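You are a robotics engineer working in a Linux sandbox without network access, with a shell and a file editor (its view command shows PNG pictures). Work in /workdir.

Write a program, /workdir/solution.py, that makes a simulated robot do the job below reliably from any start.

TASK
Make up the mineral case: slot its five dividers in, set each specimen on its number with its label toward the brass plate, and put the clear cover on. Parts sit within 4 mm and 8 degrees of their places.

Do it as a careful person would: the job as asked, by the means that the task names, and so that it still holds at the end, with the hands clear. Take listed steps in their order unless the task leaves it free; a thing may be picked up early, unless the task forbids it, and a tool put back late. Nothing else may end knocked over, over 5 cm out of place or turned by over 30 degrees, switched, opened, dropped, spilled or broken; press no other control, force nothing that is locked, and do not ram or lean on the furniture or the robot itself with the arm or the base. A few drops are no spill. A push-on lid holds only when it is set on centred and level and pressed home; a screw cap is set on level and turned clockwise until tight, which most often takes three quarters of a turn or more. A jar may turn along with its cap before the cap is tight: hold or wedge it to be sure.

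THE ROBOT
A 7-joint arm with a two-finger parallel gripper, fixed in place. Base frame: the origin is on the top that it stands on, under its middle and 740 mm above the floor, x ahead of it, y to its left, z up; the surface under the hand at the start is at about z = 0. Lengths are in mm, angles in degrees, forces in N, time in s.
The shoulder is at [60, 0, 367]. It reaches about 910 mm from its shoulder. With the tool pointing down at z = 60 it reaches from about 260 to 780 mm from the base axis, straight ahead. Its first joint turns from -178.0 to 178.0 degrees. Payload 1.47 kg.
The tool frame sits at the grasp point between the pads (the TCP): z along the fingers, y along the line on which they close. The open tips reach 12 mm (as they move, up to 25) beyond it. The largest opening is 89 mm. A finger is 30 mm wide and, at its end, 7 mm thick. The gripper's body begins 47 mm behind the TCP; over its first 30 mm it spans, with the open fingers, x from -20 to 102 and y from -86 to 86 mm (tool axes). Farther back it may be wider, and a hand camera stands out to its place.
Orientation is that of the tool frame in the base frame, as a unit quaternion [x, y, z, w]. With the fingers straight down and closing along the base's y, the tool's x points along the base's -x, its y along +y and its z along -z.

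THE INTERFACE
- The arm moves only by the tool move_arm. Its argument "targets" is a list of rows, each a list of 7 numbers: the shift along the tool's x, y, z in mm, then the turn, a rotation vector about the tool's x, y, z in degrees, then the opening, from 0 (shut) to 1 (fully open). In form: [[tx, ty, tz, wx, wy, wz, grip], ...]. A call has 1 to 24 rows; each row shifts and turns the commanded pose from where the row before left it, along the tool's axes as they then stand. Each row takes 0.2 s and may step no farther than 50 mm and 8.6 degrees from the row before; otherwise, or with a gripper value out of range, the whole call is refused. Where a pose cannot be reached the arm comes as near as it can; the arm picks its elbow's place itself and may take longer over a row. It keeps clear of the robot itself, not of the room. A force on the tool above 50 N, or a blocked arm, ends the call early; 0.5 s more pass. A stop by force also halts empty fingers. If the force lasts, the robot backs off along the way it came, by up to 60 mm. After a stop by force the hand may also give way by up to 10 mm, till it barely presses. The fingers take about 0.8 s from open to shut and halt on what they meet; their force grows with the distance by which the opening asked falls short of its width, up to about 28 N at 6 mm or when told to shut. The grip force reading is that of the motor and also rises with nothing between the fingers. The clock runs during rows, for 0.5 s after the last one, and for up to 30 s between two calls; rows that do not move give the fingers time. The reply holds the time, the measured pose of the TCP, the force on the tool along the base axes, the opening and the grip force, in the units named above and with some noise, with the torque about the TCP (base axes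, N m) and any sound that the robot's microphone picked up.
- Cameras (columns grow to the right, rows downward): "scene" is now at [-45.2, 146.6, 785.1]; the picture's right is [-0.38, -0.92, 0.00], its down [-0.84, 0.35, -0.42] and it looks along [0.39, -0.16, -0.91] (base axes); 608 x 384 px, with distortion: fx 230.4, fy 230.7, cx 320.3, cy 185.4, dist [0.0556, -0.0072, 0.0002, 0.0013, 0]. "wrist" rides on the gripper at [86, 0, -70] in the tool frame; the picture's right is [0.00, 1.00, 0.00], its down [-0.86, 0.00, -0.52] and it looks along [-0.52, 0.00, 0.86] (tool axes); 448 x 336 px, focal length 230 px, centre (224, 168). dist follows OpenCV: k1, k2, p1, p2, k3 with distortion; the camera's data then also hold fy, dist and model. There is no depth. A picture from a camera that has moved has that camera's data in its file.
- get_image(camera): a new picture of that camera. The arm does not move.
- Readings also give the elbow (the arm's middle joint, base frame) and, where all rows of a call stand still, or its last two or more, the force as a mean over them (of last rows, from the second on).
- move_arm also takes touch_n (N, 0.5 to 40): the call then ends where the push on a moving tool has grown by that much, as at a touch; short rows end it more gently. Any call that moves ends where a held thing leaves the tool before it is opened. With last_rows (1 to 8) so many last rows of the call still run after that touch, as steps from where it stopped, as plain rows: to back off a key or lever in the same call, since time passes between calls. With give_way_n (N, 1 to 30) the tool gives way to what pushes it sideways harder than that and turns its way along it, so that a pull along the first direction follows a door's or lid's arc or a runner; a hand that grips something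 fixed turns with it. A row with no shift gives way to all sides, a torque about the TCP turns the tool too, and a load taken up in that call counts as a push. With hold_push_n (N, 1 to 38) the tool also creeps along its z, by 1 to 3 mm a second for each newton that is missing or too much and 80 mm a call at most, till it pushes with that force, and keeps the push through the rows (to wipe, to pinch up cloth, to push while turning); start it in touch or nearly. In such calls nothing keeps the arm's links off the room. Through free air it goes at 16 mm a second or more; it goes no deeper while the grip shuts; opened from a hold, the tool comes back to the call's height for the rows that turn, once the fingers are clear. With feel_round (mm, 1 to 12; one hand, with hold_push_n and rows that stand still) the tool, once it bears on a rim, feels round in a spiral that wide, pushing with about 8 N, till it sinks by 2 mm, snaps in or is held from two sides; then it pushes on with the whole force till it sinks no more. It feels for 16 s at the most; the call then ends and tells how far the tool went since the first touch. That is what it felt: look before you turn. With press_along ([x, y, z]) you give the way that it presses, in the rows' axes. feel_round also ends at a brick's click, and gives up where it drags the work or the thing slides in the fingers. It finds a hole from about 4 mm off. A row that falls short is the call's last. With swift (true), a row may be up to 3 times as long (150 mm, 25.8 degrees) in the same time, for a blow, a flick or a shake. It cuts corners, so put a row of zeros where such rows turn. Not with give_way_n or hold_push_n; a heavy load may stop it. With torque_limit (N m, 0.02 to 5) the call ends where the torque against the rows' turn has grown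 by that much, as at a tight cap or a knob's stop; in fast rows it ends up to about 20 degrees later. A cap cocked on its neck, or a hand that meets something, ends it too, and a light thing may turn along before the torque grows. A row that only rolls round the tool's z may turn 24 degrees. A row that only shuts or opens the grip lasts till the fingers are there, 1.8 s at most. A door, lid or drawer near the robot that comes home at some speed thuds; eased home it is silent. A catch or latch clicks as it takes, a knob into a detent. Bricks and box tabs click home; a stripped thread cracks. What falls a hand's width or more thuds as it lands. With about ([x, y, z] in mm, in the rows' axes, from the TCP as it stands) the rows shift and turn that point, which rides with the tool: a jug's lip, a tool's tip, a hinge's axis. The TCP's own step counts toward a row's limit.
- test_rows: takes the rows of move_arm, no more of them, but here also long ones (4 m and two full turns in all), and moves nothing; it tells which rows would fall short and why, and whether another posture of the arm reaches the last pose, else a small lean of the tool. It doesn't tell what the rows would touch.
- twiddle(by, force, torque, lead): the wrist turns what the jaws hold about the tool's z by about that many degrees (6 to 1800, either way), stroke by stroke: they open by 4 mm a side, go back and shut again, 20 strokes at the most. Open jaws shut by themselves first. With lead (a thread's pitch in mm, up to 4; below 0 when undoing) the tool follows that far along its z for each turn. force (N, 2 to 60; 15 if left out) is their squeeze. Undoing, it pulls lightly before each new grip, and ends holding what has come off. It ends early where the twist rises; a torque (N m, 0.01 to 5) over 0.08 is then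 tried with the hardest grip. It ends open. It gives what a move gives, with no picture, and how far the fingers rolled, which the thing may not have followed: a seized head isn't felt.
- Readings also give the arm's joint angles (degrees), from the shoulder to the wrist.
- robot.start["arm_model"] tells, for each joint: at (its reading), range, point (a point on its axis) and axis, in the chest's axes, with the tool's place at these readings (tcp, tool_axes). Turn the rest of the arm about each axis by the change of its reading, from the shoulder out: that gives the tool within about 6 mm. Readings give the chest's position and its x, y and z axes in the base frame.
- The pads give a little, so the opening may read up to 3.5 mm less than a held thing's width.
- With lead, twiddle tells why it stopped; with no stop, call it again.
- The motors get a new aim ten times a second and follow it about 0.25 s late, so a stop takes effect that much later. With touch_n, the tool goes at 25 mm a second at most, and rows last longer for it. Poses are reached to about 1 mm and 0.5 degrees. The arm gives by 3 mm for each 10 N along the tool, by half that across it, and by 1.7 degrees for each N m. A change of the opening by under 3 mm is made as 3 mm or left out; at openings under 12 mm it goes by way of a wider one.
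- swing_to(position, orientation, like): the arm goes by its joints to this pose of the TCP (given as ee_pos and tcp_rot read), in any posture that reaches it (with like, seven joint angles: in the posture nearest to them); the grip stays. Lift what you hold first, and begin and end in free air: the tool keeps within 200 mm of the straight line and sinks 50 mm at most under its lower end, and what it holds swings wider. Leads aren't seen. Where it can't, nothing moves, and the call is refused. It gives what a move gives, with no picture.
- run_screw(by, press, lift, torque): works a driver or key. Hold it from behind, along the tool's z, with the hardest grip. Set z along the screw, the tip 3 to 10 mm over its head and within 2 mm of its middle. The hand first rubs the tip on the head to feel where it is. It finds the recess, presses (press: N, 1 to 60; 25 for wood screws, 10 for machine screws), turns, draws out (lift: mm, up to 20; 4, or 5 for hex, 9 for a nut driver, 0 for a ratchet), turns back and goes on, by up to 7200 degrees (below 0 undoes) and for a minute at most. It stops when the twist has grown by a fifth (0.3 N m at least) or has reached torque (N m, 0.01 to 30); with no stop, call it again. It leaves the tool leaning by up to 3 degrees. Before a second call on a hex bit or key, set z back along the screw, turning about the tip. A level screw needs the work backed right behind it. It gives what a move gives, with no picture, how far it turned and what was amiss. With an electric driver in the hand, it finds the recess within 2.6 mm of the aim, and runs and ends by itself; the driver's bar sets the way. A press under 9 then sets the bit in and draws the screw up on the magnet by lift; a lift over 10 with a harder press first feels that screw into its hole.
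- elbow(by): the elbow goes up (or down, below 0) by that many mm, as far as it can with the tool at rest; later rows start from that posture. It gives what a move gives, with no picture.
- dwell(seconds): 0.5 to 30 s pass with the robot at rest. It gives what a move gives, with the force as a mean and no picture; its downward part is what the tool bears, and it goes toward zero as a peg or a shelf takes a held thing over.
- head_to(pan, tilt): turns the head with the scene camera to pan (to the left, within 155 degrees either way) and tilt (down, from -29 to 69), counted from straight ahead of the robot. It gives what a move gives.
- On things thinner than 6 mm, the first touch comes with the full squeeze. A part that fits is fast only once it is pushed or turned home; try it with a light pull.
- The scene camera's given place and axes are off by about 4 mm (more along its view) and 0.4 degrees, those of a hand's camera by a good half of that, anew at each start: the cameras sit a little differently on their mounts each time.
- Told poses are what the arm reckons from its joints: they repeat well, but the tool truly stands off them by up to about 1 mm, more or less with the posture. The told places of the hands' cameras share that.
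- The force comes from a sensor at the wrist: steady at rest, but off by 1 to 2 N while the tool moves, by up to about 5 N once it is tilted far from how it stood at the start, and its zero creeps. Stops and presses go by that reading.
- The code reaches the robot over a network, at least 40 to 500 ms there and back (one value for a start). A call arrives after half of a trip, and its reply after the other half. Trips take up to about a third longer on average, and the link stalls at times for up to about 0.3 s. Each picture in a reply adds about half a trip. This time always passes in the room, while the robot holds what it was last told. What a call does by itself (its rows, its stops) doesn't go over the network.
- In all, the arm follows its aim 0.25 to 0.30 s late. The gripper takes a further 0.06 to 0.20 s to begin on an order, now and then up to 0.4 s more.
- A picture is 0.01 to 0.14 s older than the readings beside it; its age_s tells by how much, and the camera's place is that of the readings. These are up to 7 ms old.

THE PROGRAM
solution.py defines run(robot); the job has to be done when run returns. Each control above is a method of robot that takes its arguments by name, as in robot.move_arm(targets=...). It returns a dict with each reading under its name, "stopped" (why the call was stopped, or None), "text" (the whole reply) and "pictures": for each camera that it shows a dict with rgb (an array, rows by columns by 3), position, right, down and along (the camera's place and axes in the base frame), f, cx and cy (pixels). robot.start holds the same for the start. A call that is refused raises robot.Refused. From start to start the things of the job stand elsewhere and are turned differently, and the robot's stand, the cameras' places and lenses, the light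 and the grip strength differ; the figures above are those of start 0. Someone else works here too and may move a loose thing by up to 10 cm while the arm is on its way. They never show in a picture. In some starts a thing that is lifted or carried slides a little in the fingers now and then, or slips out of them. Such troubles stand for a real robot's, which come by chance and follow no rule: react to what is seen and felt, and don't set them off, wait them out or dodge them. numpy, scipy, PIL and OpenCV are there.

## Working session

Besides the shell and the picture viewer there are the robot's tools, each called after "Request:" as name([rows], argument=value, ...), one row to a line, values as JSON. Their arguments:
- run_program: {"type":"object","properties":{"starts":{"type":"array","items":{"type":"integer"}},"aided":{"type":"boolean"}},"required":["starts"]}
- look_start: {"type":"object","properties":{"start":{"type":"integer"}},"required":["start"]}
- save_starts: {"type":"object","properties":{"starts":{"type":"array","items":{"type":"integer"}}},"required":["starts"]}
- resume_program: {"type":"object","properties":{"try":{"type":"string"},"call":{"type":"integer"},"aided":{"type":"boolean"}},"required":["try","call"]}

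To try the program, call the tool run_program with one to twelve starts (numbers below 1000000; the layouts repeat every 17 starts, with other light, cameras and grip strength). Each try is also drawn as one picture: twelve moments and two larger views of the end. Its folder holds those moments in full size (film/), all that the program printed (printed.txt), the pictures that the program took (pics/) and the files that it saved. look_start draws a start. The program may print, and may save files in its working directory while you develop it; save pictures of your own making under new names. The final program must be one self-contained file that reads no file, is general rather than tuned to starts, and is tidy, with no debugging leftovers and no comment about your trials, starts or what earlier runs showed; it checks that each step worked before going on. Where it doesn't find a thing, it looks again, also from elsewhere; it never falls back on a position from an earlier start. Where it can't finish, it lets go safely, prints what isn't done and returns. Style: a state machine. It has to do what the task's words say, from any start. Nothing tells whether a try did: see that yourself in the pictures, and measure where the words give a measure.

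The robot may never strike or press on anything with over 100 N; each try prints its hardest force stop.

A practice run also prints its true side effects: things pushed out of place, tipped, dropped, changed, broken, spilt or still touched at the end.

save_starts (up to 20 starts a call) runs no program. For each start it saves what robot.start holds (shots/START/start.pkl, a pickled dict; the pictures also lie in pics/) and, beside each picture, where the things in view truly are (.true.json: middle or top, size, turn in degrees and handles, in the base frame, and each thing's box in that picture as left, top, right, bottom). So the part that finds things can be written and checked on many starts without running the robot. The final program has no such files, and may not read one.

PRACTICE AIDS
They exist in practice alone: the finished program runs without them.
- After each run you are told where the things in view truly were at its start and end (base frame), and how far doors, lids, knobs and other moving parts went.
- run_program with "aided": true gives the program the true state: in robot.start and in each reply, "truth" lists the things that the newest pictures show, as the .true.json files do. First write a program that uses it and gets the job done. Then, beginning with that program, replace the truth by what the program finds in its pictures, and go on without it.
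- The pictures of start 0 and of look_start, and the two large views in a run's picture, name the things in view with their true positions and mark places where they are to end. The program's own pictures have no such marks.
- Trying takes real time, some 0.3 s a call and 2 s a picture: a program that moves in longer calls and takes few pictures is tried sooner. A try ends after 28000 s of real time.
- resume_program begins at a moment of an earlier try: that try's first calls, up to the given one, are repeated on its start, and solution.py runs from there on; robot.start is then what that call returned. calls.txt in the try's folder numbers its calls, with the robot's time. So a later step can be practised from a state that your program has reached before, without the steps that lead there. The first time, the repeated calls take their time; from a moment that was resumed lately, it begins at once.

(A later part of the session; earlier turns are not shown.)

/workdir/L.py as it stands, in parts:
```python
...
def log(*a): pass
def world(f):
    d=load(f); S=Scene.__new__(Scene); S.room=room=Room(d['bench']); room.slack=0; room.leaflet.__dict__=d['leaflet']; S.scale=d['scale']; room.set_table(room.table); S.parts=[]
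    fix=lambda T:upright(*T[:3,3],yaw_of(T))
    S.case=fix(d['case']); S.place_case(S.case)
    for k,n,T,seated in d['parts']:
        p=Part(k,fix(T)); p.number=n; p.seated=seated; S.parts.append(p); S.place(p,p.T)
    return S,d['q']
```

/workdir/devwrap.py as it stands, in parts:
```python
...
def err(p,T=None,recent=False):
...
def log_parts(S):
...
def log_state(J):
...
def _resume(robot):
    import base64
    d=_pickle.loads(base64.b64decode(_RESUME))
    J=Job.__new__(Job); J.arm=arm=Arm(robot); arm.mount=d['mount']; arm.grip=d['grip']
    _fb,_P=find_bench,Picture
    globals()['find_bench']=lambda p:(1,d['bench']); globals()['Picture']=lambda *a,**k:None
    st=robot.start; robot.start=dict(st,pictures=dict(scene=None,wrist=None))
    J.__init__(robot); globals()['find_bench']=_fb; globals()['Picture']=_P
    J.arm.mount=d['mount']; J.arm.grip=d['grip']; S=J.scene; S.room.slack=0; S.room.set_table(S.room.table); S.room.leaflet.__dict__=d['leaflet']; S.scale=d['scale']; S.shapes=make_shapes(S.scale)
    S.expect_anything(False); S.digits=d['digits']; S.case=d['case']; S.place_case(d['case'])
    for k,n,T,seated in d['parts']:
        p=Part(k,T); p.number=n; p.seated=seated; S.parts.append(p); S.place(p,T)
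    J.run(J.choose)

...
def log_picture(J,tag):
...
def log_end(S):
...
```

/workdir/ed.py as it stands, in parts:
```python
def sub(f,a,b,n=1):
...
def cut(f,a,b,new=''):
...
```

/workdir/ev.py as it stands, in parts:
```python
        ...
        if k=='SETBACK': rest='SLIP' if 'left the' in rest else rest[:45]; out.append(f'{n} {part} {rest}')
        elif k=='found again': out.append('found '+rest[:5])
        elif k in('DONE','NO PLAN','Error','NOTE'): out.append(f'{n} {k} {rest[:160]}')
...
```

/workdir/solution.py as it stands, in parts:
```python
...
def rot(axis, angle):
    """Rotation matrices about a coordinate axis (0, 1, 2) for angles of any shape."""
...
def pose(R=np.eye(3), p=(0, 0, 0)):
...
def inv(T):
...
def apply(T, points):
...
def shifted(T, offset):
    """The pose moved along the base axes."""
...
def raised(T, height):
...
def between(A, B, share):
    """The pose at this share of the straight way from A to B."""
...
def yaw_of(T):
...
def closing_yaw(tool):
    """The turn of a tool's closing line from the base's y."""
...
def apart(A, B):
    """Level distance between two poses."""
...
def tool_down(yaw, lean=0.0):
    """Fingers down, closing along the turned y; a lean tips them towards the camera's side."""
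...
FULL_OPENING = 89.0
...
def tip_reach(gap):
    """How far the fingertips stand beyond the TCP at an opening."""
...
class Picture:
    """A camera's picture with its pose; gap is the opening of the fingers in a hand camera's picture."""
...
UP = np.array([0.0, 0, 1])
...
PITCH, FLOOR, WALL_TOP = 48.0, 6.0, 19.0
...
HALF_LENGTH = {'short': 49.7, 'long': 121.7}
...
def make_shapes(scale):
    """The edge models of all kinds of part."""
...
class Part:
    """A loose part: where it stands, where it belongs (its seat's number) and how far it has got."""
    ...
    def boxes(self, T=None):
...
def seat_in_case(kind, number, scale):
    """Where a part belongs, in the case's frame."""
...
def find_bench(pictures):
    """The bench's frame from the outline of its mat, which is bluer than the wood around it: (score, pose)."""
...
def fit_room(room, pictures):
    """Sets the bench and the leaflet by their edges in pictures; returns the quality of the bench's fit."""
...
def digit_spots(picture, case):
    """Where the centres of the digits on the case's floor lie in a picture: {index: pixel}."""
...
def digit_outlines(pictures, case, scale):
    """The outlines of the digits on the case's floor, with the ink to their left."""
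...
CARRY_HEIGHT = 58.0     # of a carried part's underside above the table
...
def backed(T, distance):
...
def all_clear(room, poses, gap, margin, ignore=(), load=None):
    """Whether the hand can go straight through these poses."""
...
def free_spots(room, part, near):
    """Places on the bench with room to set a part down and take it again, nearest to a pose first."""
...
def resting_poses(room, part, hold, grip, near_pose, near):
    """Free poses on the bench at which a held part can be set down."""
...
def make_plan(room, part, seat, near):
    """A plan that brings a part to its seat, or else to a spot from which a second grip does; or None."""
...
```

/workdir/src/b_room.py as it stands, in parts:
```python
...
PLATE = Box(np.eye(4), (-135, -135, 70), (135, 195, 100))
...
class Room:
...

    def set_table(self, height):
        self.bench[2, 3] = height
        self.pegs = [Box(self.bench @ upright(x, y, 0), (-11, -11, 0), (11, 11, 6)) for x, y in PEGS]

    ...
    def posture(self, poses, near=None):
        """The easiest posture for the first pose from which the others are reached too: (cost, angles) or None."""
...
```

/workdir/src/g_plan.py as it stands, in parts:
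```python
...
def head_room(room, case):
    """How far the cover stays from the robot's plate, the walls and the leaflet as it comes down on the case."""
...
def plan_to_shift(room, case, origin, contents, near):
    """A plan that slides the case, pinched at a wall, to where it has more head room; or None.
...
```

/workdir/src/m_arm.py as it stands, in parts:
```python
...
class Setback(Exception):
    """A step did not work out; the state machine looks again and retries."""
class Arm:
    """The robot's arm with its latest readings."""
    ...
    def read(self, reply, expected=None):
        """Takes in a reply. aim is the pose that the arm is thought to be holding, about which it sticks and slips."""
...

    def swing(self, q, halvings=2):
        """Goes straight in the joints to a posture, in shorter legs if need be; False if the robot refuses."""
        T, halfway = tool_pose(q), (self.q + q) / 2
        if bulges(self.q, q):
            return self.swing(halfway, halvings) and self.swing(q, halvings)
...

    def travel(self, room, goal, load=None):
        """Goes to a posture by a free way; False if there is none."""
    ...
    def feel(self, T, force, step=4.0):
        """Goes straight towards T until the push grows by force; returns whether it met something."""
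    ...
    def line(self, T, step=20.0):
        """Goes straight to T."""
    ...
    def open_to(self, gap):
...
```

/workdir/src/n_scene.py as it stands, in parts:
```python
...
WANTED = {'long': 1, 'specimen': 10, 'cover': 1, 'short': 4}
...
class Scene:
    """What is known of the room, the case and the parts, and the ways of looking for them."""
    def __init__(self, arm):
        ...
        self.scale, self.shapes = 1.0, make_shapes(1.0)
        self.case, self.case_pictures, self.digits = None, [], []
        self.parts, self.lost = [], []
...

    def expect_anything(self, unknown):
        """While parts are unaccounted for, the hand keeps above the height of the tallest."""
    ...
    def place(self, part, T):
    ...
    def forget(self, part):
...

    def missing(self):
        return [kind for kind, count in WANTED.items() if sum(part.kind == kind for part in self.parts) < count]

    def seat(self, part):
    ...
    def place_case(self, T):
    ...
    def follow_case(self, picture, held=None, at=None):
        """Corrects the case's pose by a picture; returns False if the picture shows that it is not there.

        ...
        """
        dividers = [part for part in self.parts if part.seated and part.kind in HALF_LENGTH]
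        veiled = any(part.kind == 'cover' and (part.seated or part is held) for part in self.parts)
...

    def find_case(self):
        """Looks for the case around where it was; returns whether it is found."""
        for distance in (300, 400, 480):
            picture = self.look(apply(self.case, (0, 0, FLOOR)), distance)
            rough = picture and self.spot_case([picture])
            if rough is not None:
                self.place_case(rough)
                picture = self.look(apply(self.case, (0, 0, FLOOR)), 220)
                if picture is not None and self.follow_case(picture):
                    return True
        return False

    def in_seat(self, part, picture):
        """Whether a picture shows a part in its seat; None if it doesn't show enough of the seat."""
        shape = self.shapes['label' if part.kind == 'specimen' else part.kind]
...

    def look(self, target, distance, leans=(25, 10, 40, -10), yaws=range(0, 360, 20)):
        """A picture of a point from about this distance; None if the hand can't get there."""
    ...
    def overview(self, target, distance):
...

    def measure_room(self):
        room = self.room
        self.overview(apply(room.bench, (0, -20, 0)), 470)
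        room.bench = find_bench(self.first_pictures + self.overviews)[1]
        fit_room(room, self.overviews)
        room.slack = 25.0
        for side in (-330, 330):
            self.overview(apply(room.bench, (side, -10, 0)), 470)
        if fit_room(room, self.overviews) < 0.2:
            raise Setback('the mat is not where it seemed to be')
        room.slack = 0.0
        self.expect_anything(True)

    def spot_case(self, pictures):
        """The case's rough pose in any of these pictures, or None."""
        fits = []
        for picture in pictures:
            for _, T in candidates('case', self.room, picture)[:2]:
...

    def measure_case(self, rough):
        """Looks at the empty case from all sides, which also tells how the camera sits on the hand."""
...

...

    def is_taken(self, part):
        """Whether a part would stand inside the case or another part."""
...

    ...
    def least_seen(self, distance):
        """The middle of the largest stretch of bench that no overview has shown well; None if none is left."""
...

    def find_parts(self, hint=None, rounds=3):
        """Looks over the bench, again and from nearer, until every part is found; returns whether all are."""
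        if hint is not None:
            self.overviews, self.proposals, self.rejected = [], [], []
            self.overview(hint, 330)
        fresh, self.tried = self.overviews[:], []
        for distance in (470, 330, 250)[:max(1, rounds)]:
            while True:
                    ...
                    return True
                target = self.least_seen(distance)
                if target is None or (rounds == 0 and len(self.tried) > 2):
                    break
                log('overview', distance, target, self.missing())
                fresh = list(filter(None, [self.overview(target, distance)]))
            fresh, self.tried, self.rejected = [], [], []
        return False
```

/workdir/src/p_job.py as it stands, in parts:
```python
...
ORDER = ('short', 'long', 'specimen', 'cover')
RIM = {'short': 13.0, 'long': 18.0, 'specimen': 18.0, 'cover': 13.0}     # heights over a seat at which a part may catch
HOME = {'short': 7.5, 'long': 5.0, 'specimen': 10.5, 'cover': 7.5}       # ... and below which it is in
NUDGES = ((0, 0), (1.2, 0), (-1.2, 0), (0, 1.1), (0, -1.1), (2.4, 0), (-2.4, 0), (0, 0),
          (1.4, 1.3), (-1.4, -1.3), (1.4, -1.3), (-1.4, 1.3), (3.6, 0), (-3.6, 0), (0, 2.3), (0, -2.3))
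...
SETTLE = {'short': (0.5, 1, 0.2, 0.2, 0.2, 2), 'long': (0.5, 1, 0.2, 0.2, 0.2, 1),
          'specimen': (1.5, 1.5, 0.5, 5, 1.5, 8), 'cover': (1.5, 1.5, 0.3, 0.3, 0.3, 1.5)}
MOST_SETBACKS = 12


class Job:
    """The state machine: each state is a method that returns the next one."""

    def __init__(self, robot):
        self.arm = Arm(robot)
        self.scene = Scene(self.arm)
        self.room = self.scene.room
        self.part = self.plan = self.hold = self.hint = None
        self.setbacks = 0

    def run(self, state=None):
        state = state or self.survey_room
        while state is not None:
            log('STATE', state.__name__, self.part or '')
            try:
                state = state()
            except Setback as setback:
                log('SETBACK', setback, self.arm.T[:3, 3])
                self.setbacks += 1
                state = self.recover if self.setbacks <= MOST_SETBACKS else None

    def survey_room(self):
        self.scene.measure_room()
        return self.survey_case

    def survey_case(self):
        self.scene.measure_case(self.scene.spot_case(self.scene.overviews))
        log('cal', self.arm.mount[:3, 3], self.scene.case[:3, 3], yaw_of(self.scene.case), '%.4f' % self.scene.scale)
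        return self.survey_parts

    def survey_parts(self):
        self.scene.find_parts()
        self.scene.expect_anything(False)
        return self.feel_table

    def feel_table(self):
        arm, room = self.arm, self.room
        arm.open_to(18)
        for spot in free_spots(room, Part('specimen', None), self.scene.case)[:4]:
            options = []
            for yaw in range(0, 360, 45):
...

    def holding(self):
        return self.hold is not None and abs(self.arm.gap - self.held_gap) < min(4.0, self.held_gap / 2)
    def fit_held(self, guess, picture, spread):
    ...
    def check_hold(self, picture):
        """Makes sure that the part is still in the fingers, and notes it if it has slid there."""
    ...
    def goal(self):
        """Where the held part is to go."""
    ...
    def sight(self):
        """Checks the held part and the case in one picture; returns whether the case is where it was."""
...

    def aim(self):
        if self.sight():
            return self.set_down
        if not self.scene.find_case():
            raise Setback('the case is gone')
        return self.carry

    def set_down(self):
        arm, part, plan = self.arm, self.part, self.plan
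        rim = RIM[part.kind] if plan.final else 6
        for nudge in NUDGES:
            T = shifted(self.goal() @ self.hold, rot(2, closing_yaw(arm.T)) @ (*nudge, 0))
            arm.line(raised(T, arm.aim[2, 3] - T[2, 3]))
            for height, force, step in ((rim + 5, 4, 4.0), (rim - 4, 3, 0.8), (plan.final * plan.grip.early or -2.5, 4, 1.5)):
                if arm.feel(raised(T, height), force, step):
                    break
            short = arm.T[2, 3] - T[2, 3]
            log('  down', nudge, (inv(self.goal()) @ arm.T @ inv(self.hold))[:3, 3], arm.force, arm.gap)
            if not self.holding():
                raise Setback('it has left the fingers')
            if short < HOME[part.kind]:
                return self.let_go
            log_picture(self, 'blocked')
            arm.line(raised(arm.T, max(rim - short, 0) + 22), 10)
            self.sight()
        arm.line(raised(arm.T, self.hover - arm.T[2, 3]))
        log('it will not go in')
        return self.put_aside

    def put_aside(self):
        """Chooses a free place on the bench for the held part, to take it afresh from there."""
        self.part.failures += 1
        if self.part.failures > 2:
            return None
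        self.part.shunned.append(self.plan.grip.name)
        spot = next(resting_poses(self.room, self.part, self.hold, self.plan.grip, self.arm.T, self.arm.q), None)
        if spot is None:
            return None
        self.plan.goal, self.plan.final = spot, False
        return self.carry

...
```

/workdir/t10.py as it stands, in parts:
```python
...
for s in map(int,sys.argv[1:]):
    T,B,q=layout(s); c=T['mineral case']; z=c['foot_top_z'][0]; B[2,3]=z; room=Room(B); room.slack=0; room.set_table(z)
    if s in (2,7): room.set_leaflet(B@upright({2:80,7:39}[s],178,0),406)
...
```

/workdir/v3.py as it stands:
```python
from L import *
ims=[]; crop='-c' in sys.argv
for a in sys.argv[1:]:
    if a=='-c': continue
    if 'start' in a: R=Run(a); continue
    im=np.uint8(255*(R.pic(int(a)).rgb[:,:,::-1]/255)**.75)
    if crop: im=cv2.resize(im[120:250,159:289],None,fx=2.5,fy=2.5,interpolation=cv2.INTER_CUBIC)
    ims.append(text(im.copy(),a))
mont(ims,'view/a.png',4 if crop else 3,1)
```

```bash
cd /workdir && cp -r src src_ctx3 && python3 - <<'EOF'
from ed import *
sub('src/b_room.py',"(-11, -11, 0), (11, 11, 6)","(-9, -9, 0), (9, 9, 6)")
# scene
sub('src/n_scene.py',"self.case, self.case_pictures, self.digits = None, [], []","self.case, self.case_origin, self.digits = None, None, []\n        self.room_pictures, self.case_pictures = [], []")
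cut('src/n_scene.py',"    def measure_room(self):","    def spot_case",'''    def measure_room(self):
        """Finds the bench with its walls and the leaflet, from the middle outward."""
        room, self.overviews = self.room, []
        self.overview(apply(room.bench, (0, -20, 0)), 470)
        room.bench = find_bench(self.first_pictures + self.overviews)[1]
        fit_room(room, self.overviews or self.first_pictures)
        room.slack = 25.0
        for side in (-330, 330):
            self.overview(apply(room.bench, (side, -10, 0)), 470)
        if not self.overviews or fit_room(room, self.overviews) < 0.17:
            self.first_pictures += self.overviews + [self.arm.head_picture(pan) for pan in (-60, 0, 60)]
            room.bench, room.slack = find_bench(self.first_pictures)[1], 45.0
            raise Setback('the mat is not where it seemed to be')
        room.slack, self.room_pictures = 0.0, self.overviews[:]
        self.expect_anything(True)

''')
cut('src/n_scene.py',"    def measure_case(self, rough):","    def is_taken",'''    def measure_case(self):
        """Looks at the empty case from all sides, which also tells how the camera sits on the hand."""
        rough = self.spot_case(self.overviews)
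        while rough is None and (target := self.least_seen(330)) is not None:
            rough = self.spot_case(filter(None, [self.overview(target, 330)]))
        self.case_pictures, self.tried = [], []
        if rough is None:
            raise Setback('the case is not to be seen')
        middle, heading = apply(rough, (0, 0, FLOOR)), yaw_of(rough)
        for turn, distance, leans in ((90, 200, (0, 12, -15)), (0, 240, (28, 15, 40)), (270, 200, (28, 12, 40)),
                                      (180, 240, (0, 15, -15))):
            picture = self.look(middle, distance, leans, heading + turn + np.array([0, -20, 20, -40, 40]))
            if picture is not None:
                self.case_pictures.append(picture)
        if not (self.case_pictures and len(digit_spots(self.case_pictures[-1], rough)) > 2 and self.calibrate(rough)):
            self.overviews = []
            self.overview(middle, 400)
            raise Setback('the numbers in the case are not clear')

    def calibrate(self, rough, table=None):
        """Sets the camera's seat, the table's height and all that depends on them; returns whether that worked."""
        found = calibrate(self.case_pictures + self.room_pictures, rough, table)
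        if found is None or found[3] > 0.2:
            return False
        self.arm.mount, self.case_origin, self.scale, _ = found
        for picture in self.room_pictures + self.case_pictures + self.overviews + sum((p.pictures for p in self.parts), []):
            picture.mount = self.arm.mount
        self.room.bench[2, 3] = self.case_origin[2, 3]
        fit_room(self.room, self.room_pictures)
        self.room.set_pegs()
        self.shapes, self.digits = make_shapes(self.scale), digit_outlines(self.case_pictures, self.case_origin, self.scale)
        self.place_case(self.case_origin)
        for part in self.parts:
            part.T[2, 3] = self.room.table
            self.place(part, self.fit(part, part.pictures, 1.0).T)
        return True

''')
cut('src/b_room.py',"    def set_table","        self.pegs = [Box","    def set_pegs(self):\n")
sub('L.py',"room.set_table(room.table)","room.set_pegs()"); sub('devwrap.py',"S.room.set_table(S.room.table)","S.room.set_pegs()"); sub('t10.py',"room.set_table(z)","room.set_pegs()")
sub('devwrap.py',"S.case=d['case'];","S.case=S.case_origin=d['case'];")
cut('src/n_scene.py',"    def find_case(self):","    def in_seat",'''    def find_case(self):
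        """Looks for the case around where it was."""
        for distance in (300, 400, 480):
            picture = self.look(apply(self.case, (0, 0, FLOOR)), distance)
            rough = picture and self.spot_case([picture])
            if rough is not None:
                self.place_case(rough)
                picture = self.look(apply(self.case, (0, 0, FLOOR)), 220)
                if picture is not None and self.follow_case(picture):
                    self.case_origin = self.case
                    return
        raise Setback('the case is gone')

''')
sub('src/n_scene.py',"    def missing(self):\n","""    def seated(self, *kinds):
        return [part for part in self.parts if part.seated and part.kind in (kinds or WANTED)]

    def missing(self):
""")
sub('src/n_scene.py',"dividers = [part for part in self.parts if part.seated and part.kind in HALF_LENGTH]","dividers = self.seated(*HALF_LENGTH)")
sub('src/n_scene.py',"    def find_parts(self, hint=None, rounds=3):","    def find_parts(self, hints=()):")
sub('src/n_scene.py',"""        if hint is not None:
            self.overviews, self.proposals, self.rejected = [], [], []
            self.overview(hint, 330)
        fresh, self.tried = self.overviews[:], []
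        for distance in (470, 330, 250)[:max(1, rounds)]:""","""        if hints:
            self.overviews, self.proposals, self.rejected = [], [], []
        fresh, hints, self.tried = self.overviews[:], list(hints), []
        for distance in (470, 330, 250):""")
sub('src/n_scene.py',"""                target = self.least_seen(distance)
                if target is None or (rounds == 0 and len(self.tried) > 2):
                    break
                log('overview', distance, target, self.missing())
                fresh = list(filter(None, [self.overview(target, distance)]))
""","""                target, farthest = (hints.pop(), 330) if hints else (self.least_seen(distance), distance)
                if target is None:
                    break
                log('overview', farthest, target, self.missing())
                fresh = list(filter(None, [self.overview(target, farthest)]))
""")
sub('src/n_scene.py','until every part is found; returns whether all are."""','until every part is found; returns whether all are.\n\n        hints are the places to begin with, the likeliest last.\n        """')
sub('src/m_arm.py',"    def swing(self","""    def head_picture(self, pan):
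        self.read(self.robot.head_to(pan=pan, tilt=60), self.aim)
        return Picture(self.robot.get_image(camera='scene')['pictures']['scene'])

    def swing(self""")
sub('src/p_job.py',"'cover': 7.5}  ","'cover': 4.5}  ")
sub('src/p_job.py',"MOST_SETBACKS = 12","MOST_SETBACKS, MOST_SEARCHES = 30, 2")
cut('src/p_job.py',"class Job:","    def holding(self):",'''class Job:
    """The state machine: each state is a method that returns the next one."""

    def __init__(self, robot):
        self.arm = Arm(robot)
        self.scene = Scene(self.arm)
        self.room = self.scene.room
        self.part = self.plan = self.way = self.hover = None
        self.hold = self.gripped = self.held_gap = None     # the tool's pose in a held part's frame, now and at first
        self.hints, self.reviewed = [], set()
        self.setbacks = self.vain_searches = 0

    def run(self, state=None):
        state = state or self.survey_room
        while state is not None:
            log('STATE', state.__name__, self.part or '')
            try:
                state = state()
            except (Setback, self.arm.robot.Refused) as setback:
                log('SETBACK', setback, self.arm.T[:3, 3])
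                self.setbacks += 1
                state = self.recover if self.setbacks < MOST_SETBACKS else self.give_up if state != self.give_up else self.report

    def survey_room(self):
        self.scene.measure_room()
        return self.survey_case

    def survey_case(self):
        self.scene.measure_case()
        log('cal', self.arm.mount[:3, 3], self.scene.case[:3, 3], yaw_of(self.scene.case), '%.4f' % self.scene.scale)
        return self.search

    def search(self):
        """Looks for the parts that are not accounted for."""
        scene = self.scene
        scene.expect_anything(True)
        self.arm.open_to(FULL_OPENING)
        self.vain_searches += not scene.find_parts(self.hints)
        scene.expect_anything(False)
        log('  found again', not scene.missing(), scene.parts[-1], scene.parts[-1].T[:3, 3], err(scene.parts[-1]))
        return self.choose if self.hints else self.feel_table

    def feel_table(self):
        """Touches a free spot of the table, whose height the pictures give less well."""
        arm, room = self.arm, self.room
        arm.open_to(18)
        for spot in free_spots(room, Part('specimen', None), self.scene.case)[:4]:
            options = []
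            for yaw in range(0, 360, 45):
                T = pose(tool_down(yaw), spot + tip_reach(arm.gap) * UP)
                if all_clear(room, [raised(T, 60), raised(T, 12)], arm.gap, 8):
                    best = room.posture([raised(T, 60), T], arm.q)
                    options += [(*best, T)] if best else []
            _, q, T = min(options, key=lambda option: option[0], default=(0, None, None))
            if q is not None and arm.travel(room, q):
                touched = not arm.feel(raised(T, 6), 4) and arm.feel(raised(T, -6), 2.5, 1.0)
                felt = arm.T[2, 3] - tip_reach(arm.gap)
                log('felt', felt, 'seen', room.table, arm.force, arm.gap)
                arm.line(raised(T, 60))
                if touched and abs(felt - room.table) < 4 and self.scene.calibrate(self.scene.case, felt):
                    log('cal', self.arm.mount[:3, 3], self.scene.case[:3, 3], yaw_of(self.scene.case), '%.4f' % self.scene.scale)
                    log_parts(self.scene)
                    break
        return self.choose

    def choose(self):
        """Picks the next part in the leaflet's order, and a plan for it."""
        scene, self.part = self.scene, None
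        log_state(self)
        kind = next((kind for kind in ORDER if len(scene.seated(kind)) < WANTED[kind]), None)
        if kind not in HALF_LENGTH and kind not in self.reviewed:
            self.reviewed.add(kind)
            return self.review
        if kind is None:
            return self.finish
        if head_room(self.room, scene.case) < 5 and self.can_shift_case():
            return self.shift_case
        waiting = [part for part in scene.parts if part.kind == kind and not part.seated]
        if not waiting:
            self.hints = [scene.case[:3, 3]]
            return self.search if self.vain_searches < MOST_SEARCHES else self.give_up

        def elbow_room(number):
            return PLATE.distance((scene.case @ seat_in_case(kind, number, 1.0))[:3, 3])

        for part in waiting if kind == 'short' else ():
            part.number = min(set(range(WANTED[kind])) - {other.number for other in scene.seated(kind)}, key=elbow_room)
        for part in sorted(waiting, key=lambda part: (elbow_room(part.number), apart(part.T, scene.seat(part)))):
            plan = make_plan(self.room, part, scene.seat(part), self.arm.q)
            if plan is not None:
                self.part, self.plan = part, plan
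                if plan.final:
                    plan.goal = inv(scene.case) @ plan.goal
                log('plan', part, self.plan.grip.name, self.plan.cost, self.plan.final)
                return self.approach
        log('NO PLAN', [(str(part), part.T[:2, 3]) for part in waiting])
        if any(part.shunned for part in waiting):
            for part in waiting:
                part.shunned = []
            raise Setback('every grip has been tried')
        return self.shift_case if self.can_shift_case() else self.give_up

    def can_shift_case(self):
        scene = self.scene
        self.plan = plan_to_shift(self.room, scene.case, scene.case_origin, scene.seated(), self.arm.q)
        return self.plan is not None

    def shift_case(self):
        """Draws the case a little way out from under the robot's plate."""
        arm, scene, plan = self.arm, self.scene, self.plan
        _, at, there, above = plan.take.poses
        arm.open_to(plan.grip.opening)
        if not arm.travel(self.room, plan.take.q):
            raise Setback('there is no way to the case')
        if not scene.follow_case(arm.picture()):
            scene.find_case()
            return self.choose
        if arm.feel(at, 4):
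            raise Setback('the fingers met something')
        arm.open_to(0)
        arm.feel(there, 20, 3)
        log('NOTE shifted', plan.grip.name, arm.T[:3, 3] - at[:3, 3], arm.gap, arm.force, arm.stopped)
        scene.place_case(shifted(scene.case, (arm.T[:3, 3] - at[:3, 3]) * (1, 1, 0)))
        arm.open_to(plan.grip.opening)
        arm.line(raised(arm.T, above[2, 3] - arm.T[2, 3]))
        if not scene.follow_case(arm.picture()):
            scene.find_case()
        if apart(scene.case, plan.goal) > 5:
            raise Setback('the case has not come along')
        return self.choose

    def approach(self):
        """Brings the open fingers before the part, and makes sure of its place."""
        arm, scene, part = self.arm, self.scene, self.part
        arm.open_to(self.plan.grip.opening)
        if not arm.travel(self.room, self.plan.take.q):
            part.shunned.append(self.plan.grip.name)
            log('no way to the stand-off')
            return self.choose
        fit = scene.fit(part, [arm.picture()], 2.0)
        log('  standoff', fit.quality, fit.count, fit.move, 'err', err(part, fit.T, True))
        if not fit.good:
            raise Setback('it is gone')
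        self.way = [fit.T @ inv(part.T) @ T for T in self.plan.take.poses]
        scene.place(part, fit.T)
        return self.take

    def take(self):
        arm, scene, part, grip = self.arm, self.scene, self.part, self.plan.grip
        before, at, *lift = self.way
        if arm.feel(between(before, at, 0.8), 4) or arm.feel(at, 4):
            log('  touched on the way down', (inv(at) @ arm.T)[:3, 3], arm.force)
            raise Setback('the fingers met something')
        fit = scene.fit(part, [arm.picture()], 1.0)
        log('  between', fit.quality, fit.count, fit.move, 'err', err(part, fit.T, True))
        if fit.count >= 6 and fit.quality < 0.25:
            raise Setback('it is not between the fingers')
        arm.open_to(0)
        log('  closed', arm.gap, grip.width, arm.force, (inv(at) @ arm.T)[:3, 3])
        if abs(arm.gap - grip.width) > min(6, grip.width / 2):
            raise Setback('the fingers have not shut on it')
        part.T, picture = part.T @ grip.twist, arm.picture()
        level = scene.fit(part, [picture], 1.0)
        turned = self.fit_held(part.T, picture, SETTLE)
        log('  on table', level.quality, level.count, level.move, 'turned', turned.quality, turned.move, 'err', err(part, level.T, True), 'or', err(part, turned.T, True))
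        if max(level.quality, turned.quality) > 0.4:
            part.T = turned.T if turned.quality > level.quality + 0.16 else level.T
        self.hold = self.gripped = inv(part.T) @ arm.T
        self.held_gap = arm.gap
        del self.room.things[part]
        for T in lift:
            arm.line(T, 10)
        self.check_hold(arm.picture())
        return self.carry

''')
cut('src/p_job.py',"    def aim(self):",None,'''    def aim(self):
        if self.sight():
            return self.set_down
        self.scene.find_case()
        return self.carry

    def set_down(self):
        """Lowers the part by feel; where it catches on the way in, tries again a little to one side."""
        arm, part, plan = self.arm, self.part, self.plan
        rim = RIM[part.kind] if plan.final else 6
        for nudge in NUDGES if plan.final else NUDGES[:1]:
            T = shifted(self.goal() @ self.hold, rot(2, closing_yaw(arm.T)) @ (*nudge, 0))
            arm.line(raised(T, arm.aim[2, 3] - T[2, 3]))
            for height, force, step in ((rim + 5, 4, 4.0), (rim - 4, 3, 0.8), (plan.final * plan.grip.early or -2.5, 4, 1.5)):
                if arm.feel(raised(T, height), force, step):
                    break
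            short = arm.T[2, 3] - T[2, 3]
            log('  down', nudge, (inv(self.goal()) @ arm.T @ inv(self.hold))[:3, 3], arm.force, arm.gap)
            if not self.holding():
                raise Setback('it has left the fingers')
            if short < HOME[part.kind]:
                return self.let_go
            log_picture(self, 'blocked')
            arm.line(raised(arm.T, max(rim - short, 0) + 22), 10)
            if not self.sight():
                self.rise()
                return self.aim
        self.rise()
        log('it will not go in')
        if not plan.final:
            self.room.pegs += part.boxes(plan.goal)
        return self.put_aside

    def rise(self):
        self.arm.line(raised(self.arm.T, max(0, self.hover - self.arm.T[2, 3])))

    def put_aside(self):
        """Chooses a free place on the bench for the held part, to take it afresh from there."""
        part, plan = self.part, self.plan
        part.failures += 1
        part.shunned.append(plan.grip.name)
        spot = next(resting_poses(self.room, part, self.hold, plan.grip, self.arm.T, self.arm.q), None)
        if spot is None or part.failures > 5:
            return self.give_up
        plan.goal, plan.final = spot, False
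        return self.carry

    def let_go(self):
        arm, scene, part, plan = self.arm, self.scene, self.part, self.plan
        arm.open_to(plan.grip.release)
        self.hold = scene.load = None
        scene.place(part, self.goal())
        self.rise()
        picture = arm.picture()
        if plan.final:
            part.seated = True
            scene.follow_case(picture)
            return self.review if scene.in_seat(part, picture) is False else self.choose
        fit = scene.fit(part, [picture], 2.0)
        log('  staged', fit.quality, fit.count, fit.move, 'err', err(part, fit.T, True))
        if not fit.good:
            raise Setback('it does not stand where it was put')
        scene.place(part, fit.T)
        return self.choose

    def review(self):
        """Looks at the case from several sides until every part in it has been seen in its seat."""
        scene, self.part = self.scene, None
        doubts = dict.fromkeys(scene.seated('cover') or scene.seated(), 0)
        for turn, leans in ((90, (25, 12, 38)), (270, (25, 12, 38)), (0, (25, 38)), (180, (25, 38)), (90, (0, -15))):
            picture = scene.look(apply(scene.case, (0, 0, WALL_TOP)), 220, leans, yaw_of(scene.case) + turn + np.arange(-40, 41, 20))
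            if picture is not None and not scene.follow_case(picture):
                scene.find_case()
            elif picture is not None:
                seen = {part: scene.in_seat(part, picture) for part in doubts}
                doubts = {part: count + (seen[part] is False) for part, count in doubts.items() if not seen[part]}
            if not doubts:
                break
        amiss = [part for part, count in doubts.items() if count > 1]
        for part in amiss:
            log('NOT IN SEAT', part)
            scene.forget(part)
        if amiss:
            self.hints, self.reviewed = [part.T[:3, 3] for part in amiss], set()
            raise Setback('not everything is in its seat')
        return self.choose

    def recover(self):
        """After a setback: gets the hand clear and takes up the job again at the right point."""
        arm, scene, part = self.arm, self.scene, self.part
        if self.holding():
            arm.line(raised(arm.T, max(0, self.room.table + CARRY_HEIGHT - (arm.T @ inv(self.hold))[2, 3])))
            return self.carry
        if self.plan is not None and arm.gap < self.plan.grip.release:
            arm.open_to(self.plan.grip.release)
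        if part is not None:
            below = np.r_[arm.T[:2, 3], self.room.table]
            self.hints = list(np.linspace(below, part.T[:3, 3], int(apart(part.T, arm.T) / 200 + 1.5))[::-1])
            scene.forget(part)
        self.hold = scene.load = self.part = None
        arm.line(backed(arm.T, np.clip(self.room.table + 100 - arm.T[2, 3], 0, 70)))
        if scene.case is None:
            return self.survey_case if scene.room_pictures else self.survey_room
        return self.search if scene.missing() else self.choose

    def finish(self):
        """Takes the hand well clear of the case."""
        self.scene.look(self.scene.case[:3, 3], 380)
        log('DONE', log_end(self.scene))
        return None

    def give_up(self):
        """Sets down whatever is in the fingers, and takes the hand up."""
        arm, self.setbacks = self.arm, MOST_SETBACKS
        start = arm.T
        if self.holding():
            arm.feel(raised(start, self.room.table - 3 - (start @ inv(self.hold))[2, 3]), 3)
        arm.open_to(arm.gap + 10)
        arm.line(raised(start, max(0, self.room.table + 100 - start[2, 3])))
        return self.report

    def report(self):
        left = {kind: WANTED[kind] - len(self.scene.seated(kind)) for kind in ORDER}
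        names = {'short': 'short dividers', 'long': 'long divider', 'specimen': 'specimens', 'cover': 'cover'}
        print('Not done:', ', '.join(f'{names[kind]} ({count} not in place)' for kind, count in left.items() if count)
              or 'the last check')
        return None


def run(robot):
    Job(robot).run()
''')
EOF
python3 build.py devwrap.py && python3 -m pyflakes solution.py 2>/dev/null | head
```

```text
(no output)
```

Request:
run_program(starts=[113,127,129,128], aided=true)

```text
start 113: the program ran to its end; ended at 587 s after 412 calls; force stops 0; side effects: none; picture: runs/027_start113/film.png
truly, at the start (base frame, mm): mineral case middle [168.0, 282.0, 6.0], turned -83.0 degrees; short divider middle [336.0, 391.0, 6.0], turned 8.0 degrees; short divider middle [350.0, 324.0, 6.0], turned 7.0 degrees; short divider middle [357.0, 284.0, 6.0], turned 9.0 degrees; short divider middle [352.0, 238.0, 6.0], turned 9.0 degrees; long divider middle [275.0, 302.0, 6.0], turned -81.0 degrees; talc specimen middle [292.0, 74.0, 15.0], turned 11.0 degrees; gypsum specimen middle [233.0, 678.0, 15.0], turned 93.0 degrees; calcite specimen middle [289.0, -92.0, 14.0], turned 85.0 degrees; fluorite specimen middle [162.0, 702.0, 14.0], turned -152.0 degrees; apatite specimen middle [-62.0, 478.0, 15.0], turned -159.0 degrees; feldspar specimen middle [387.0, 146.0, 15.0], turned -97.0 degrees; quartz specimen middle [236.0, 546.0, 16.0], turned -117.0 degrees; topaz specimen middle [384.0, 607.0, 16.0], turned -25.0 degrees; corundum specimen middle [-33.0, 380.0, 15.0], turned -156.0 degrees; diamond specimen middle [314.0, 447.0, 14.0], turned -84.0 degrees
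truly, at the end (base frame, mm): mineral case middle [196.0, 282.0, 6.0], turned -83.0 degrees; short divider middle [194.0, 355.0, 12.0], turned 7.0 degrees; short divider middle [199.0, 307.0, 12.0], turned 7.0 degrees; short divider middle [205.0, 259.0, 12.0], turned 7.0 degrees; short divider middle [211.0, 212.0, 12.0], turned 7.0 degrees; long divider middle [202.0, 283.0, 12.0], turned -83.0 degrees; talc specimen middle [215.0, 382.0, 21.0], turned -83.0 degrees; gypsum specimen middle [219.0, 334.0, 21.0], turned -83.0 degrees; calcite specimen middle [226.0, 286.0, 20.0], turned -84.0 degrees; fluorite specimen middle [232.0, 239.0, 20.0], turned -83.0 degrees; apatite specimen middle [237.0, 191.0, 21.0], turned -83.0 degrees; feldspar specimen middle [166.0, 376.0, 21.0], turned -83.0 degrees; quartz specimen middle [173.0, 329.0, 22.0], turned -83.0 degrees; topaz specimen middle [179.0, 280.0, 22.0], turned -83.0 degrees; corundum specimen middle [184.0, 233.0, 21.0], turned -82.0 degrees; diamond specimen middle [190.0, 186.0, 20.0], turned -83.0 degrees

start 127: the program ran to its end; ended at 709 s after 458 calls; force stops 0; side effects: none; picture: runs/027_start127/film.png
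truly, at the start (base frame, mm): mineral case middle [284.0, -132.0, 0.0], turned -169.0 degrees; short divider middle [531.0, -247.0, 0.0], turned -52.0 degrees; short divider middle [415.0, -307.0, 0.0], turned -48.0 degrees; short divider middle [300.0, -350.0, 0.0], turned -113.0 degrees; short divider middle [250.0, -331.0, 0.0], turned -83.0 degrees; long divider middle [346.0, -236.0, 0.0], turned -172.0 degrees; talc specimen middle [81.0, -215.0, 9.0], turned -169.0 degrees; gypsum specimen middle [727.0, -63.0, 9.0], turned 168.0 degrees; calcite specimen middle [-177.0, -116.0, 8.0], turned -175.0 degrees; fluorite specimen middle [459.0, 72.0, 8.0], turned -150.0 degrees; apatite specimen middle [812.0, -191.0, 9.0], turned -156.0 degrees; feldspar specimen middle [21.0, -148.0, 9.0], turned 134.0 degrees; quartz specimen middle [661.0, -166.0, 10.0], turned 168.0 degrees; topaz specimen middle [607.0, -347.0, 10.0], turned 106.0 degrees; corundum specimen middle [657.0, 41.0, 9.0], turned 15.0 degrees; diamond specimen middle [482.0, -161.0, 7.0], turned 125.0 degrees
truly, at the end (base frame, mm): mineral case middle [284.0, -132.0, 0.0], turned -169.0 degrees; short divider middle [356.0, -124.0, 6.0], turned -79.0 degrees; short divider middle [309.0, -133.0, 6.0], turned -79.0 degrees; short divider middle [261.0, -143.0, 6.0], turned -79.0 degrees; short divider middle [215.0, -152.0, 6.0], turned -79.0 degrees; long divider middle [285.0, -138.0, 6.0], turned -169.0 degrees; talc specimen middle [384.0, -144.0, 15.0], turned -168.0 degrees; gypsum specimen middle [338.0, -153.0, 15.0], turned -169.0 degrees; calcite specimen middle [290.0, -162.0, 14.0], turned -169.0 degrees; fluorite specimen middle [243.0, -170.0, 14.0], turned -169.0 degrees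; apatite specimen middle [195.0, -181.0, 15.0], turned -169.0 degrees; feldspar specimen middle [375.0, -97.0, 15.0], turned -169.0 degrees; quartz specimen middle [328.0, -106.0, 16.0], turned -169.0 degrees; topaz specimen middle [281.0, -114.0, 16.0], turned -169.0 degrees; corundum specimen middle [234.0, -124.0, 15.0], turned -170.0 degrees; diamond specimen middle [186.0, -133.0, 13.0], turned -169.0 degrees

start 129: the program ran to its end; ended at 743 s after 451 calls; force stops 0; side effects: none; picture: runs/027_start129/film.png
truly, at the start (base frame, mm): mineral case middle [334.0, 63.0, 4.0], turned -138.0 degrees; short divider middle [550.0, -34.0, 3.0], turned -43.0 degrees; short divider middle [510.0, -77.0, 3.0], turned -43.0 degrees; short divider middle [470.0, -122.0, 3.0], turned -43.0 degrees; short divider middle [430.0, -165.0, 3.0], turned -43.0 degrees; long divider middle [396.0, -41.0, 3.0], turned -132.0 degrees; talc specimen middle [247.0, -127.0, 12.0], turned 52.0 degrees; gypsum specimen middle [641.0, 266.0, 12.0], turned -129.0 degrees; fluorite specimen middle [449.0, 301.0, 11.0], turned 37.0 degrees; apatite specimen middle [548.0, 103.0, 12.0], turned 5.0 degrees; feldspar specimen middle [165.0, -47.0, 12.0], turned 133.0 degrees; quartz specimen middle [516.0, 369.0, 13.0], turned 146.0 degrees; topaz specimen middle [620.0, 36.0, 13.0], turned 19.0 degrees; corundum specimen middle [568.0, 192.0, 12.0], turned 136.0 degrees; diamond specimen middle [751.0, 192.0, 11.0], turned -157.0 degrees; case cover middle [269.0, -322.0, 27.0], turned -117.0 degrees
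truly, at the end (base frame, mm): mineral case middle [334.0, 63.0, 4.0], turned -138.0 degrees; short divider middle [356.0, 74.0, 9.0], turned -47.0 degrees; short divider middle [321.0, 42.0, 9.0], turned -48.0 degrees; short divider middle [286.0, 10.0, 9.0], turned -48.0 degrees; short divider middle [390.0, 106.0, 9.0], turned -48.0 degrees; long divider middle [338.0, 58.0, 9.0], turned -138.0 degrees; talc specimen middle [424.0, 104.0, 18.0], turned -136.0 degrees; gypsum specimen middle [390.0, 73.0, 18.0], turned -137.0 degrees; calcite specimen middle [354.0, 41.0, 17.0], turned -138.0 degrees; fluorite specimen middle [319.0, 8.0, 17.0], turned -137.0 degrees; apatite specimen middle [286.0, -23.0, 18.0], turned -137.0 degrees; feldspar specimen middle [393.0, 140.0, 18.0], turned -138.0 degrees; quartz specimen middle [357.0, 108.0, 19.0], turned -138.0 degrees; topaz specimen middle [323.0, 76.0, 19.0], turned -138.0 degrees; corundum specimen middle [288.0, 44.0, 18.0], turned -138.0 degrees; diamond specimen middle [252.0, 10.0, 17.0], turned -138.0 degrees

start 128: the program ran to its end; ended at 580 s after 401 calls; force stops 0; side effects: none; picture: runs/027_start128/film.png
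truly, at the start (base frame, mm): mineral case middle [369.0, -215.0, 6.0], turned 167.0 degrees; short divider middle [460.0, -452.0, 5.0], turned -116.0 degrees; short divider middle [411.0, -426.0, 5.0], turned -83.0 degrees; short divider middle [341.0, -443.0, 5.0], turned -107.0 degrees; short divider middle [295.0, -413.0, 5.0], turned -105.0 degrees; long divider middle [362.0, -346.0, 5.0], turned 172.0 degrees; talc specimen middle [169.0, -189.0, 15.0], turned -151.0 degrees; gypsum specimen middle [643.0, -457.0, 15.0], turned -70.0 degrees; calcite specimen middle [-1.0, -179.0, 13.0], turned -6.0 degrees; fluorite specimen middle [705.0, -181.0, 13.0], turned -6.0 degrees; apatite specimen middle [770.0, -321.0, 15.0], turned 175.0 degrees; feldspar specimen middle [82.0, -222.0, 15.0], turned -115.0 degrees; quartz specimen middle [617.0, -574.0, 16.0], turned -78.0 degrees; topaz specimen middle [610.0, -267.0, 15.0], turned 177.0 degrees; corundum specimen middle [573.0, -177.0, 14.0], turned -84.0 degrees; diamond specimen middle [609.0, -378.0, 13.0], turned -162.0 degrees
truly, at the end (base frame, mm): mineral case middle [369.0, -215.0, 6.0], turned 167.0 degrees; short divider middle [438.0, -236.0, 11.0], turned -103.0 degrees; short divider middle [345.0, -215.0, 11.0], turned -103.0 degrees; short divider middle [391.0, -226.0, 11.0], turned -103.0 degrees; short divider middle [298.0, -204.0, 11.0], turned -103.0 degrees; long divider middle [368.0, -221.0, 11.0], turned 167.0 degrees; talc specimen middle [455.0, -266.0, 21.0], turned 168.0 degrees; gypsum specimen middle [409.0, -255.0, 21.0], turned 167.0 degrees; calcite specimen middle [363.0, -245.0, 19.0], turned 167.0 degrees; fluorite specimen middle [315.0, -233.0, 19.0], turned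 167.0 degrees; apatite specimen middle [269.0, -223.0, 21.0], turned 167.0 degrees; feldspar specimen middle [466.0, -218.0, 21.0], turned 167.0 degrees; quartz specimen middle [420.0, -208.0, 22.0], turned 166.0 degrees; topaz specimen middle [373.0, -197.0, 21.0], turned 167.0 degrees; corundum specimen middle [327.0, -186.0, 20.0], turned 167.0 degrees; diamond specimen middle [280.0, -175.0, 19.0], turned 168.0 degrees
```

```bash
cd /workdir && sed -i "s/elif k=='found again': out.append('found '+rest\[:5\])/elif k=='found again': out+=['found '+rest[:5]] if out or 'False' in rest else []/" ev.py && python3 ev.py 027 | cut -c1-600; grep -h "seat the cover" runs/027*/log.txt | cut -c1-100
```

```text
== 027_start113 66 NOTE shifted ((0, 51.099999999999994), 0, 0, 9.0) [27.7 0.3 0.6] 8.80 [-0.4 0.2 -0.2] None; 216 topaz SLID; 372 cover SLIP; found True ; 399 cover blocked; 412 DONE ['the cover unseen']
== 027_start127 162 long blocked; 184 diamond refused+++; 202 apatite it is gone [ 792.5 -194. 85.7]; found True ; 219 apatite refused; 301 calcite SLID; 310 calcite staged; 377 feldspar the fingers have not shut on it [ 24.3 -158.9; found True ; 453 DONE ['the cover unseen']
== 027_start128 89 short blocked+; 271 calcite SLID; 278 calcite staged; 401 DONE ['the cover unseen']
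== 027_start129 85 short SLIP; found True ; 181 diamond refused; 281 calcite SLID; 288 calcite staged; 319 quartz SLIP; found True ; 387 feldspar staged; 437 cover SLID; 450 DONE ['the cover unseen']
[408]   seat the cover 0.60 60 [-0.2 -2.2 -0.3  0.   0.  -0.5] None err None
[410]   seat the cover 0.71 60 [ 0.2 -0.2  0.5 -0.  -0.  -0.4] None err None
[449]   seat the cover 0.78 35 [-0.8  0.   0.  -0.  -0.   0.1] None err None
[451]   seat the cover 0.68 60 [-0.1 -0.2  0.2 -0.  -0.   0.1] None err None
[397]   seat the cover 0.50 59 [ 0.8 -0.1 -0.3  0.   0.   0. ] None err None
[399]   seat the cover 0.65 61 [ 1.1 -0.7 -0.4 -0.   0.  -0.1] None err None
[446]   seat the cover 0.83 33 [ 0.4  0.1 -0.2  0.   0.   0.1] None err None
[448]   seat the cover 0.67 58 [ 0.4 -0.   0.3 -0.   0.  -0.1] None err None
```

View /workdir/runs/027_start113/film.png

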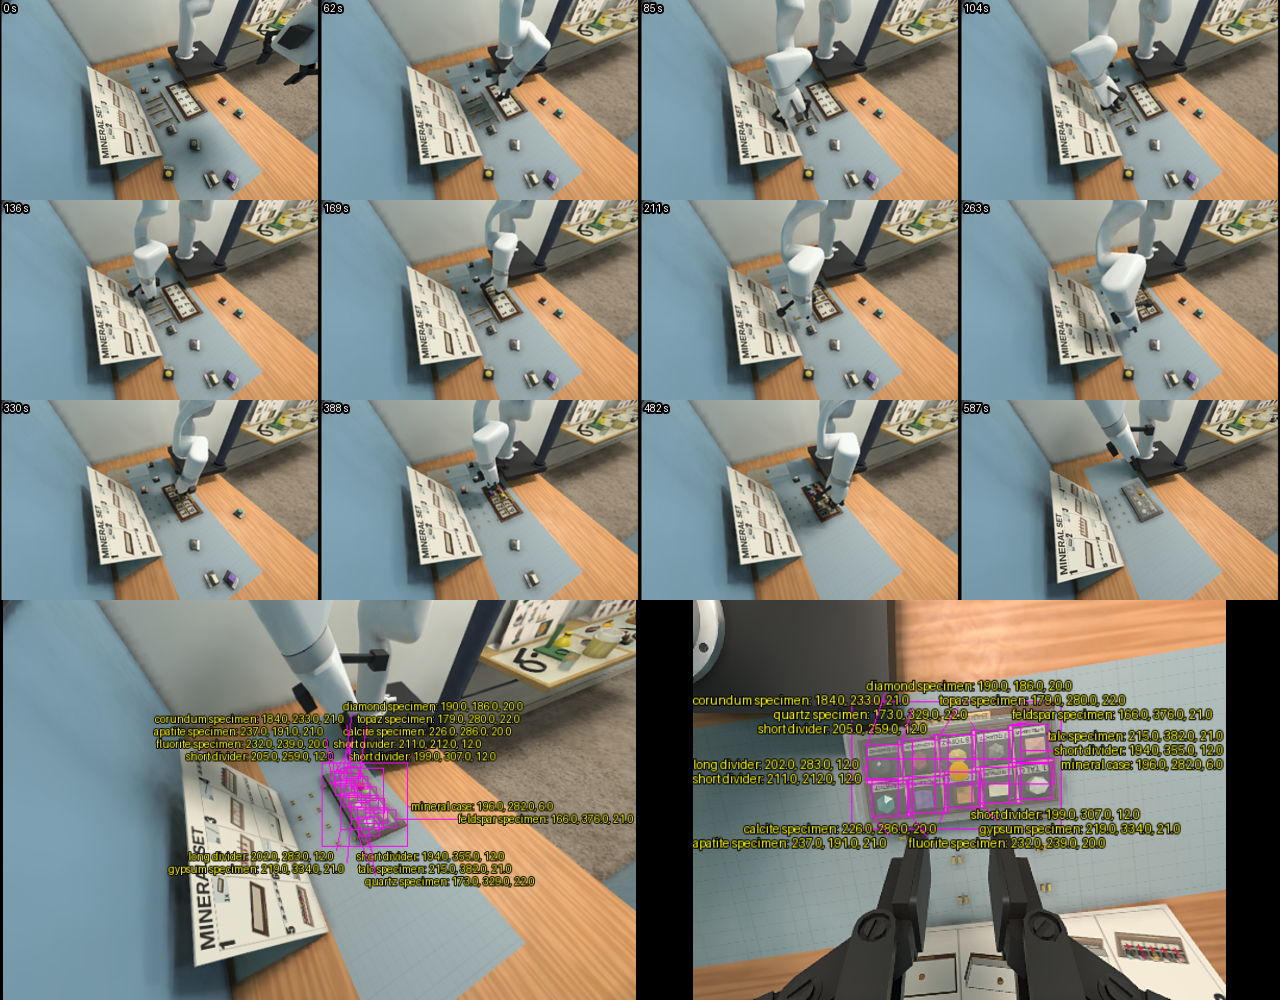

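```bash
cd /workdir && show(){ awk -v a=$2 -v b=$3 '{n=substr($1,2)+0} n>=a&&n<=b' runs/$1*/log.txt | grep -v STATE | sed 's/  */ /g; s/\[ /[/g' | cut -c1-${4:-230}; }; declare -f show > show.sh; show 027_start127 294 310; echo; show 027_start127 368 400 | grep -E "plan|closed|between|standoff"; echo; show 027_start113 368 410 | grep -vE "overview| case"
```

```text
[296] between 0.53 35 [1.7 0. 0.8 -0. -0. 0.4] err [-2. -0.8 -0.1 0.4 0. 0. ]
[297] closed 42.30 42.00 [-1.2 -0.7 2.9] [-0.5 0.1 -0.1]
[298] on table 0.67 20 [-0.2 -0.2 0.5 -0. 0. -0.3] turned 0.76 [0.6 0.2 -0.2 0.7 4.8 -0. ] err [-0.1 -0.5 -0.1 -0.3 0. 0. ] or [-0.1 -1.1 -0.2 -0. 4.8 0. ]
[301] hold 0.57 21 [-0.6 0.1 0.2 0.1 0.2 0.5] slid 0.82 20 [-1. 0. -0.4 0.5 -1.1 0.5] gap 42.30 err [-0.3 -0.7 -0.2 -0.3 0.5 1. ] then [-0.2 -0.1 -0. 0.2 0.7 1. ] or [-0.3 0.2 -0.6 0.2 0.7 1. ]
[301] SLID [-1. 0. -0.4 0.5 -1.1 0.5] [-0.3 0.2 -0.6 0.2 0.7 1. ]
[303] hold 0.67 22 [0. -0.6 -0.1 -0.1 -0.2 -0.1] slid 0.68 22 [-0.9 -0.4 -0.7 -0.4 -2.9 0.1] gap 42.30 err [0.2 0.3 -0.4 0.1 0.2 1. ] then [-0.4 0.3 -0.5 0. 0.3 1. ] or [-0.2 1.1 -1.2 0.2 3. 1. ]
[307] down (0, 0) [0.6 -0.3 0. ] [-1.5 -0.6 2.9] 42.30
[310] staged 0.73 35 [0.1 0.5 0.3 -0. 0. -0.1] err [-0.3 -1. -0.1 -0.1 0. 0. ]
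[310] plan specimen 3 (calcite) ((0, 5.0), 180, 10, 15.0) 2.34 True

[369] plan specimen 6 (feldspar) ((0, 0), 152, 40, 2.5) 14.46 False
[373] standoff 0.70 35 [1. 0.4 0. -0. -0. -0.1] err [0.1 -1. 0.4 0.3 0. 0. ]
[376] between 0.64 29 [0. -0.1 0.1 0. -0. 0.2] err [0.1 -0.9 0.4 0.5 0. 0. ]
[377] closed 49.60 42.00 [-0.5 -1.7 5.8] [-1.2 0.3 -1.8]
[389] plan specimen 6 (feldspar) ((0, 5.0), 180, 30, 19.7) 4.62 True
[392] standoff 0.50 31 [0.2 -0.9 -0. -0. -0. 0.7] err [2.5 -2.4 -5.6 2.4 0. 19. ]
[395] between 0.46 27 [-0.1 -0.3 0. 0. -0. -0.7] err [2.8 -2.3 -5.6 1.8 0. 19. ]
[396] closed 19.10 19 [-1.1 -0.2 4.7] [0.3 0.1 -0.9]

[368] closed 21.50 21.40 [0.5 0.7 -0.2] [-0.3 -0.2 0.2]
[369] on table 0.84 31 [-0.3 0.2 -0.9 0. 0. -0. ] turned 0.88 [-0.3 -0.3 -0.6 -0. 0.4 -0. ] err None or None
[371] hold 0.86 31 [-0.1 0.2 -0.8 -0. 0.4 -0.1] slid 0.87 31 [-0.1 0.2 -0.8 -0.1 0.4 -0.1] gap 21.50 err None then None or None
[372] SETBACK the held thing left the tool; the commanded pose is now the measured one [404.3 4.8 149.7]
[381] found again True the cover [401.1 9.8 -2.7] None
[381] plan the cover ((0, 0), 270, 0, 46.5) 0.84 True
[384] standoff 0.76 60 [1.2 -0.3 0.1 -0. -0. 0.1] err None
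[387] between 0.84 37 [-1.2 0.1 -0.9 0. 0. -0.1] err None
[388] closed 21.50 21.40 [-0.7 0.5 -0.8] [-0.4 0.1 0.2]
[389] on table 0.84 30 [0.2 0. -0.9 0. 0. 0. ] turned 0.87 [-0.1 0.2 -0.7 -0. 0.3 0. ] err None or None
[391] hold 0.87 30 [-0. -0. -1.3 -0.1 0.4 0.1] slid 0.85 30 [0. -0. -1.4 -0.1 0.3 0.1] gap 21.50 err None then None or None
[395] hold 0.55 31 [0.4 -0.2 -0.4 0.3 -1.2 -0.7] slid 0.69 30 [0.6 -0.3 -0.2 -0.1 -3.6 -2. ] gap 21.50 err None then None or None
[398] down (0, 0) [-0.2 0.1 11.8] [0.1 0.6 -2.9] 21.50
[399] blocked err None
[401] hold 0.58 31 [0.2 -0. -0.9 -0.6 -1. -0.4] slid 0.62 30 [-0.3 0.1 -0.6 -0.4 -0.9 -1.9] gap 21.50 err None then None or None
[405] down (1.2, 0) [0.6 -0.8 -0.3] [0.5 1. -2.2] 21.50
[408] seat the cover 0.60 60 [-0.2 -2.2 -0.3 0. 0. -0.5] None err None
[410] seat the cover 0.71 60 [0.2 -0.2 0.5 -0. -0. -0.4] None err None
```

```bash
cd /workdir && python3 v3.py 027_start127 373 376 392
```

```text
(no output)
```

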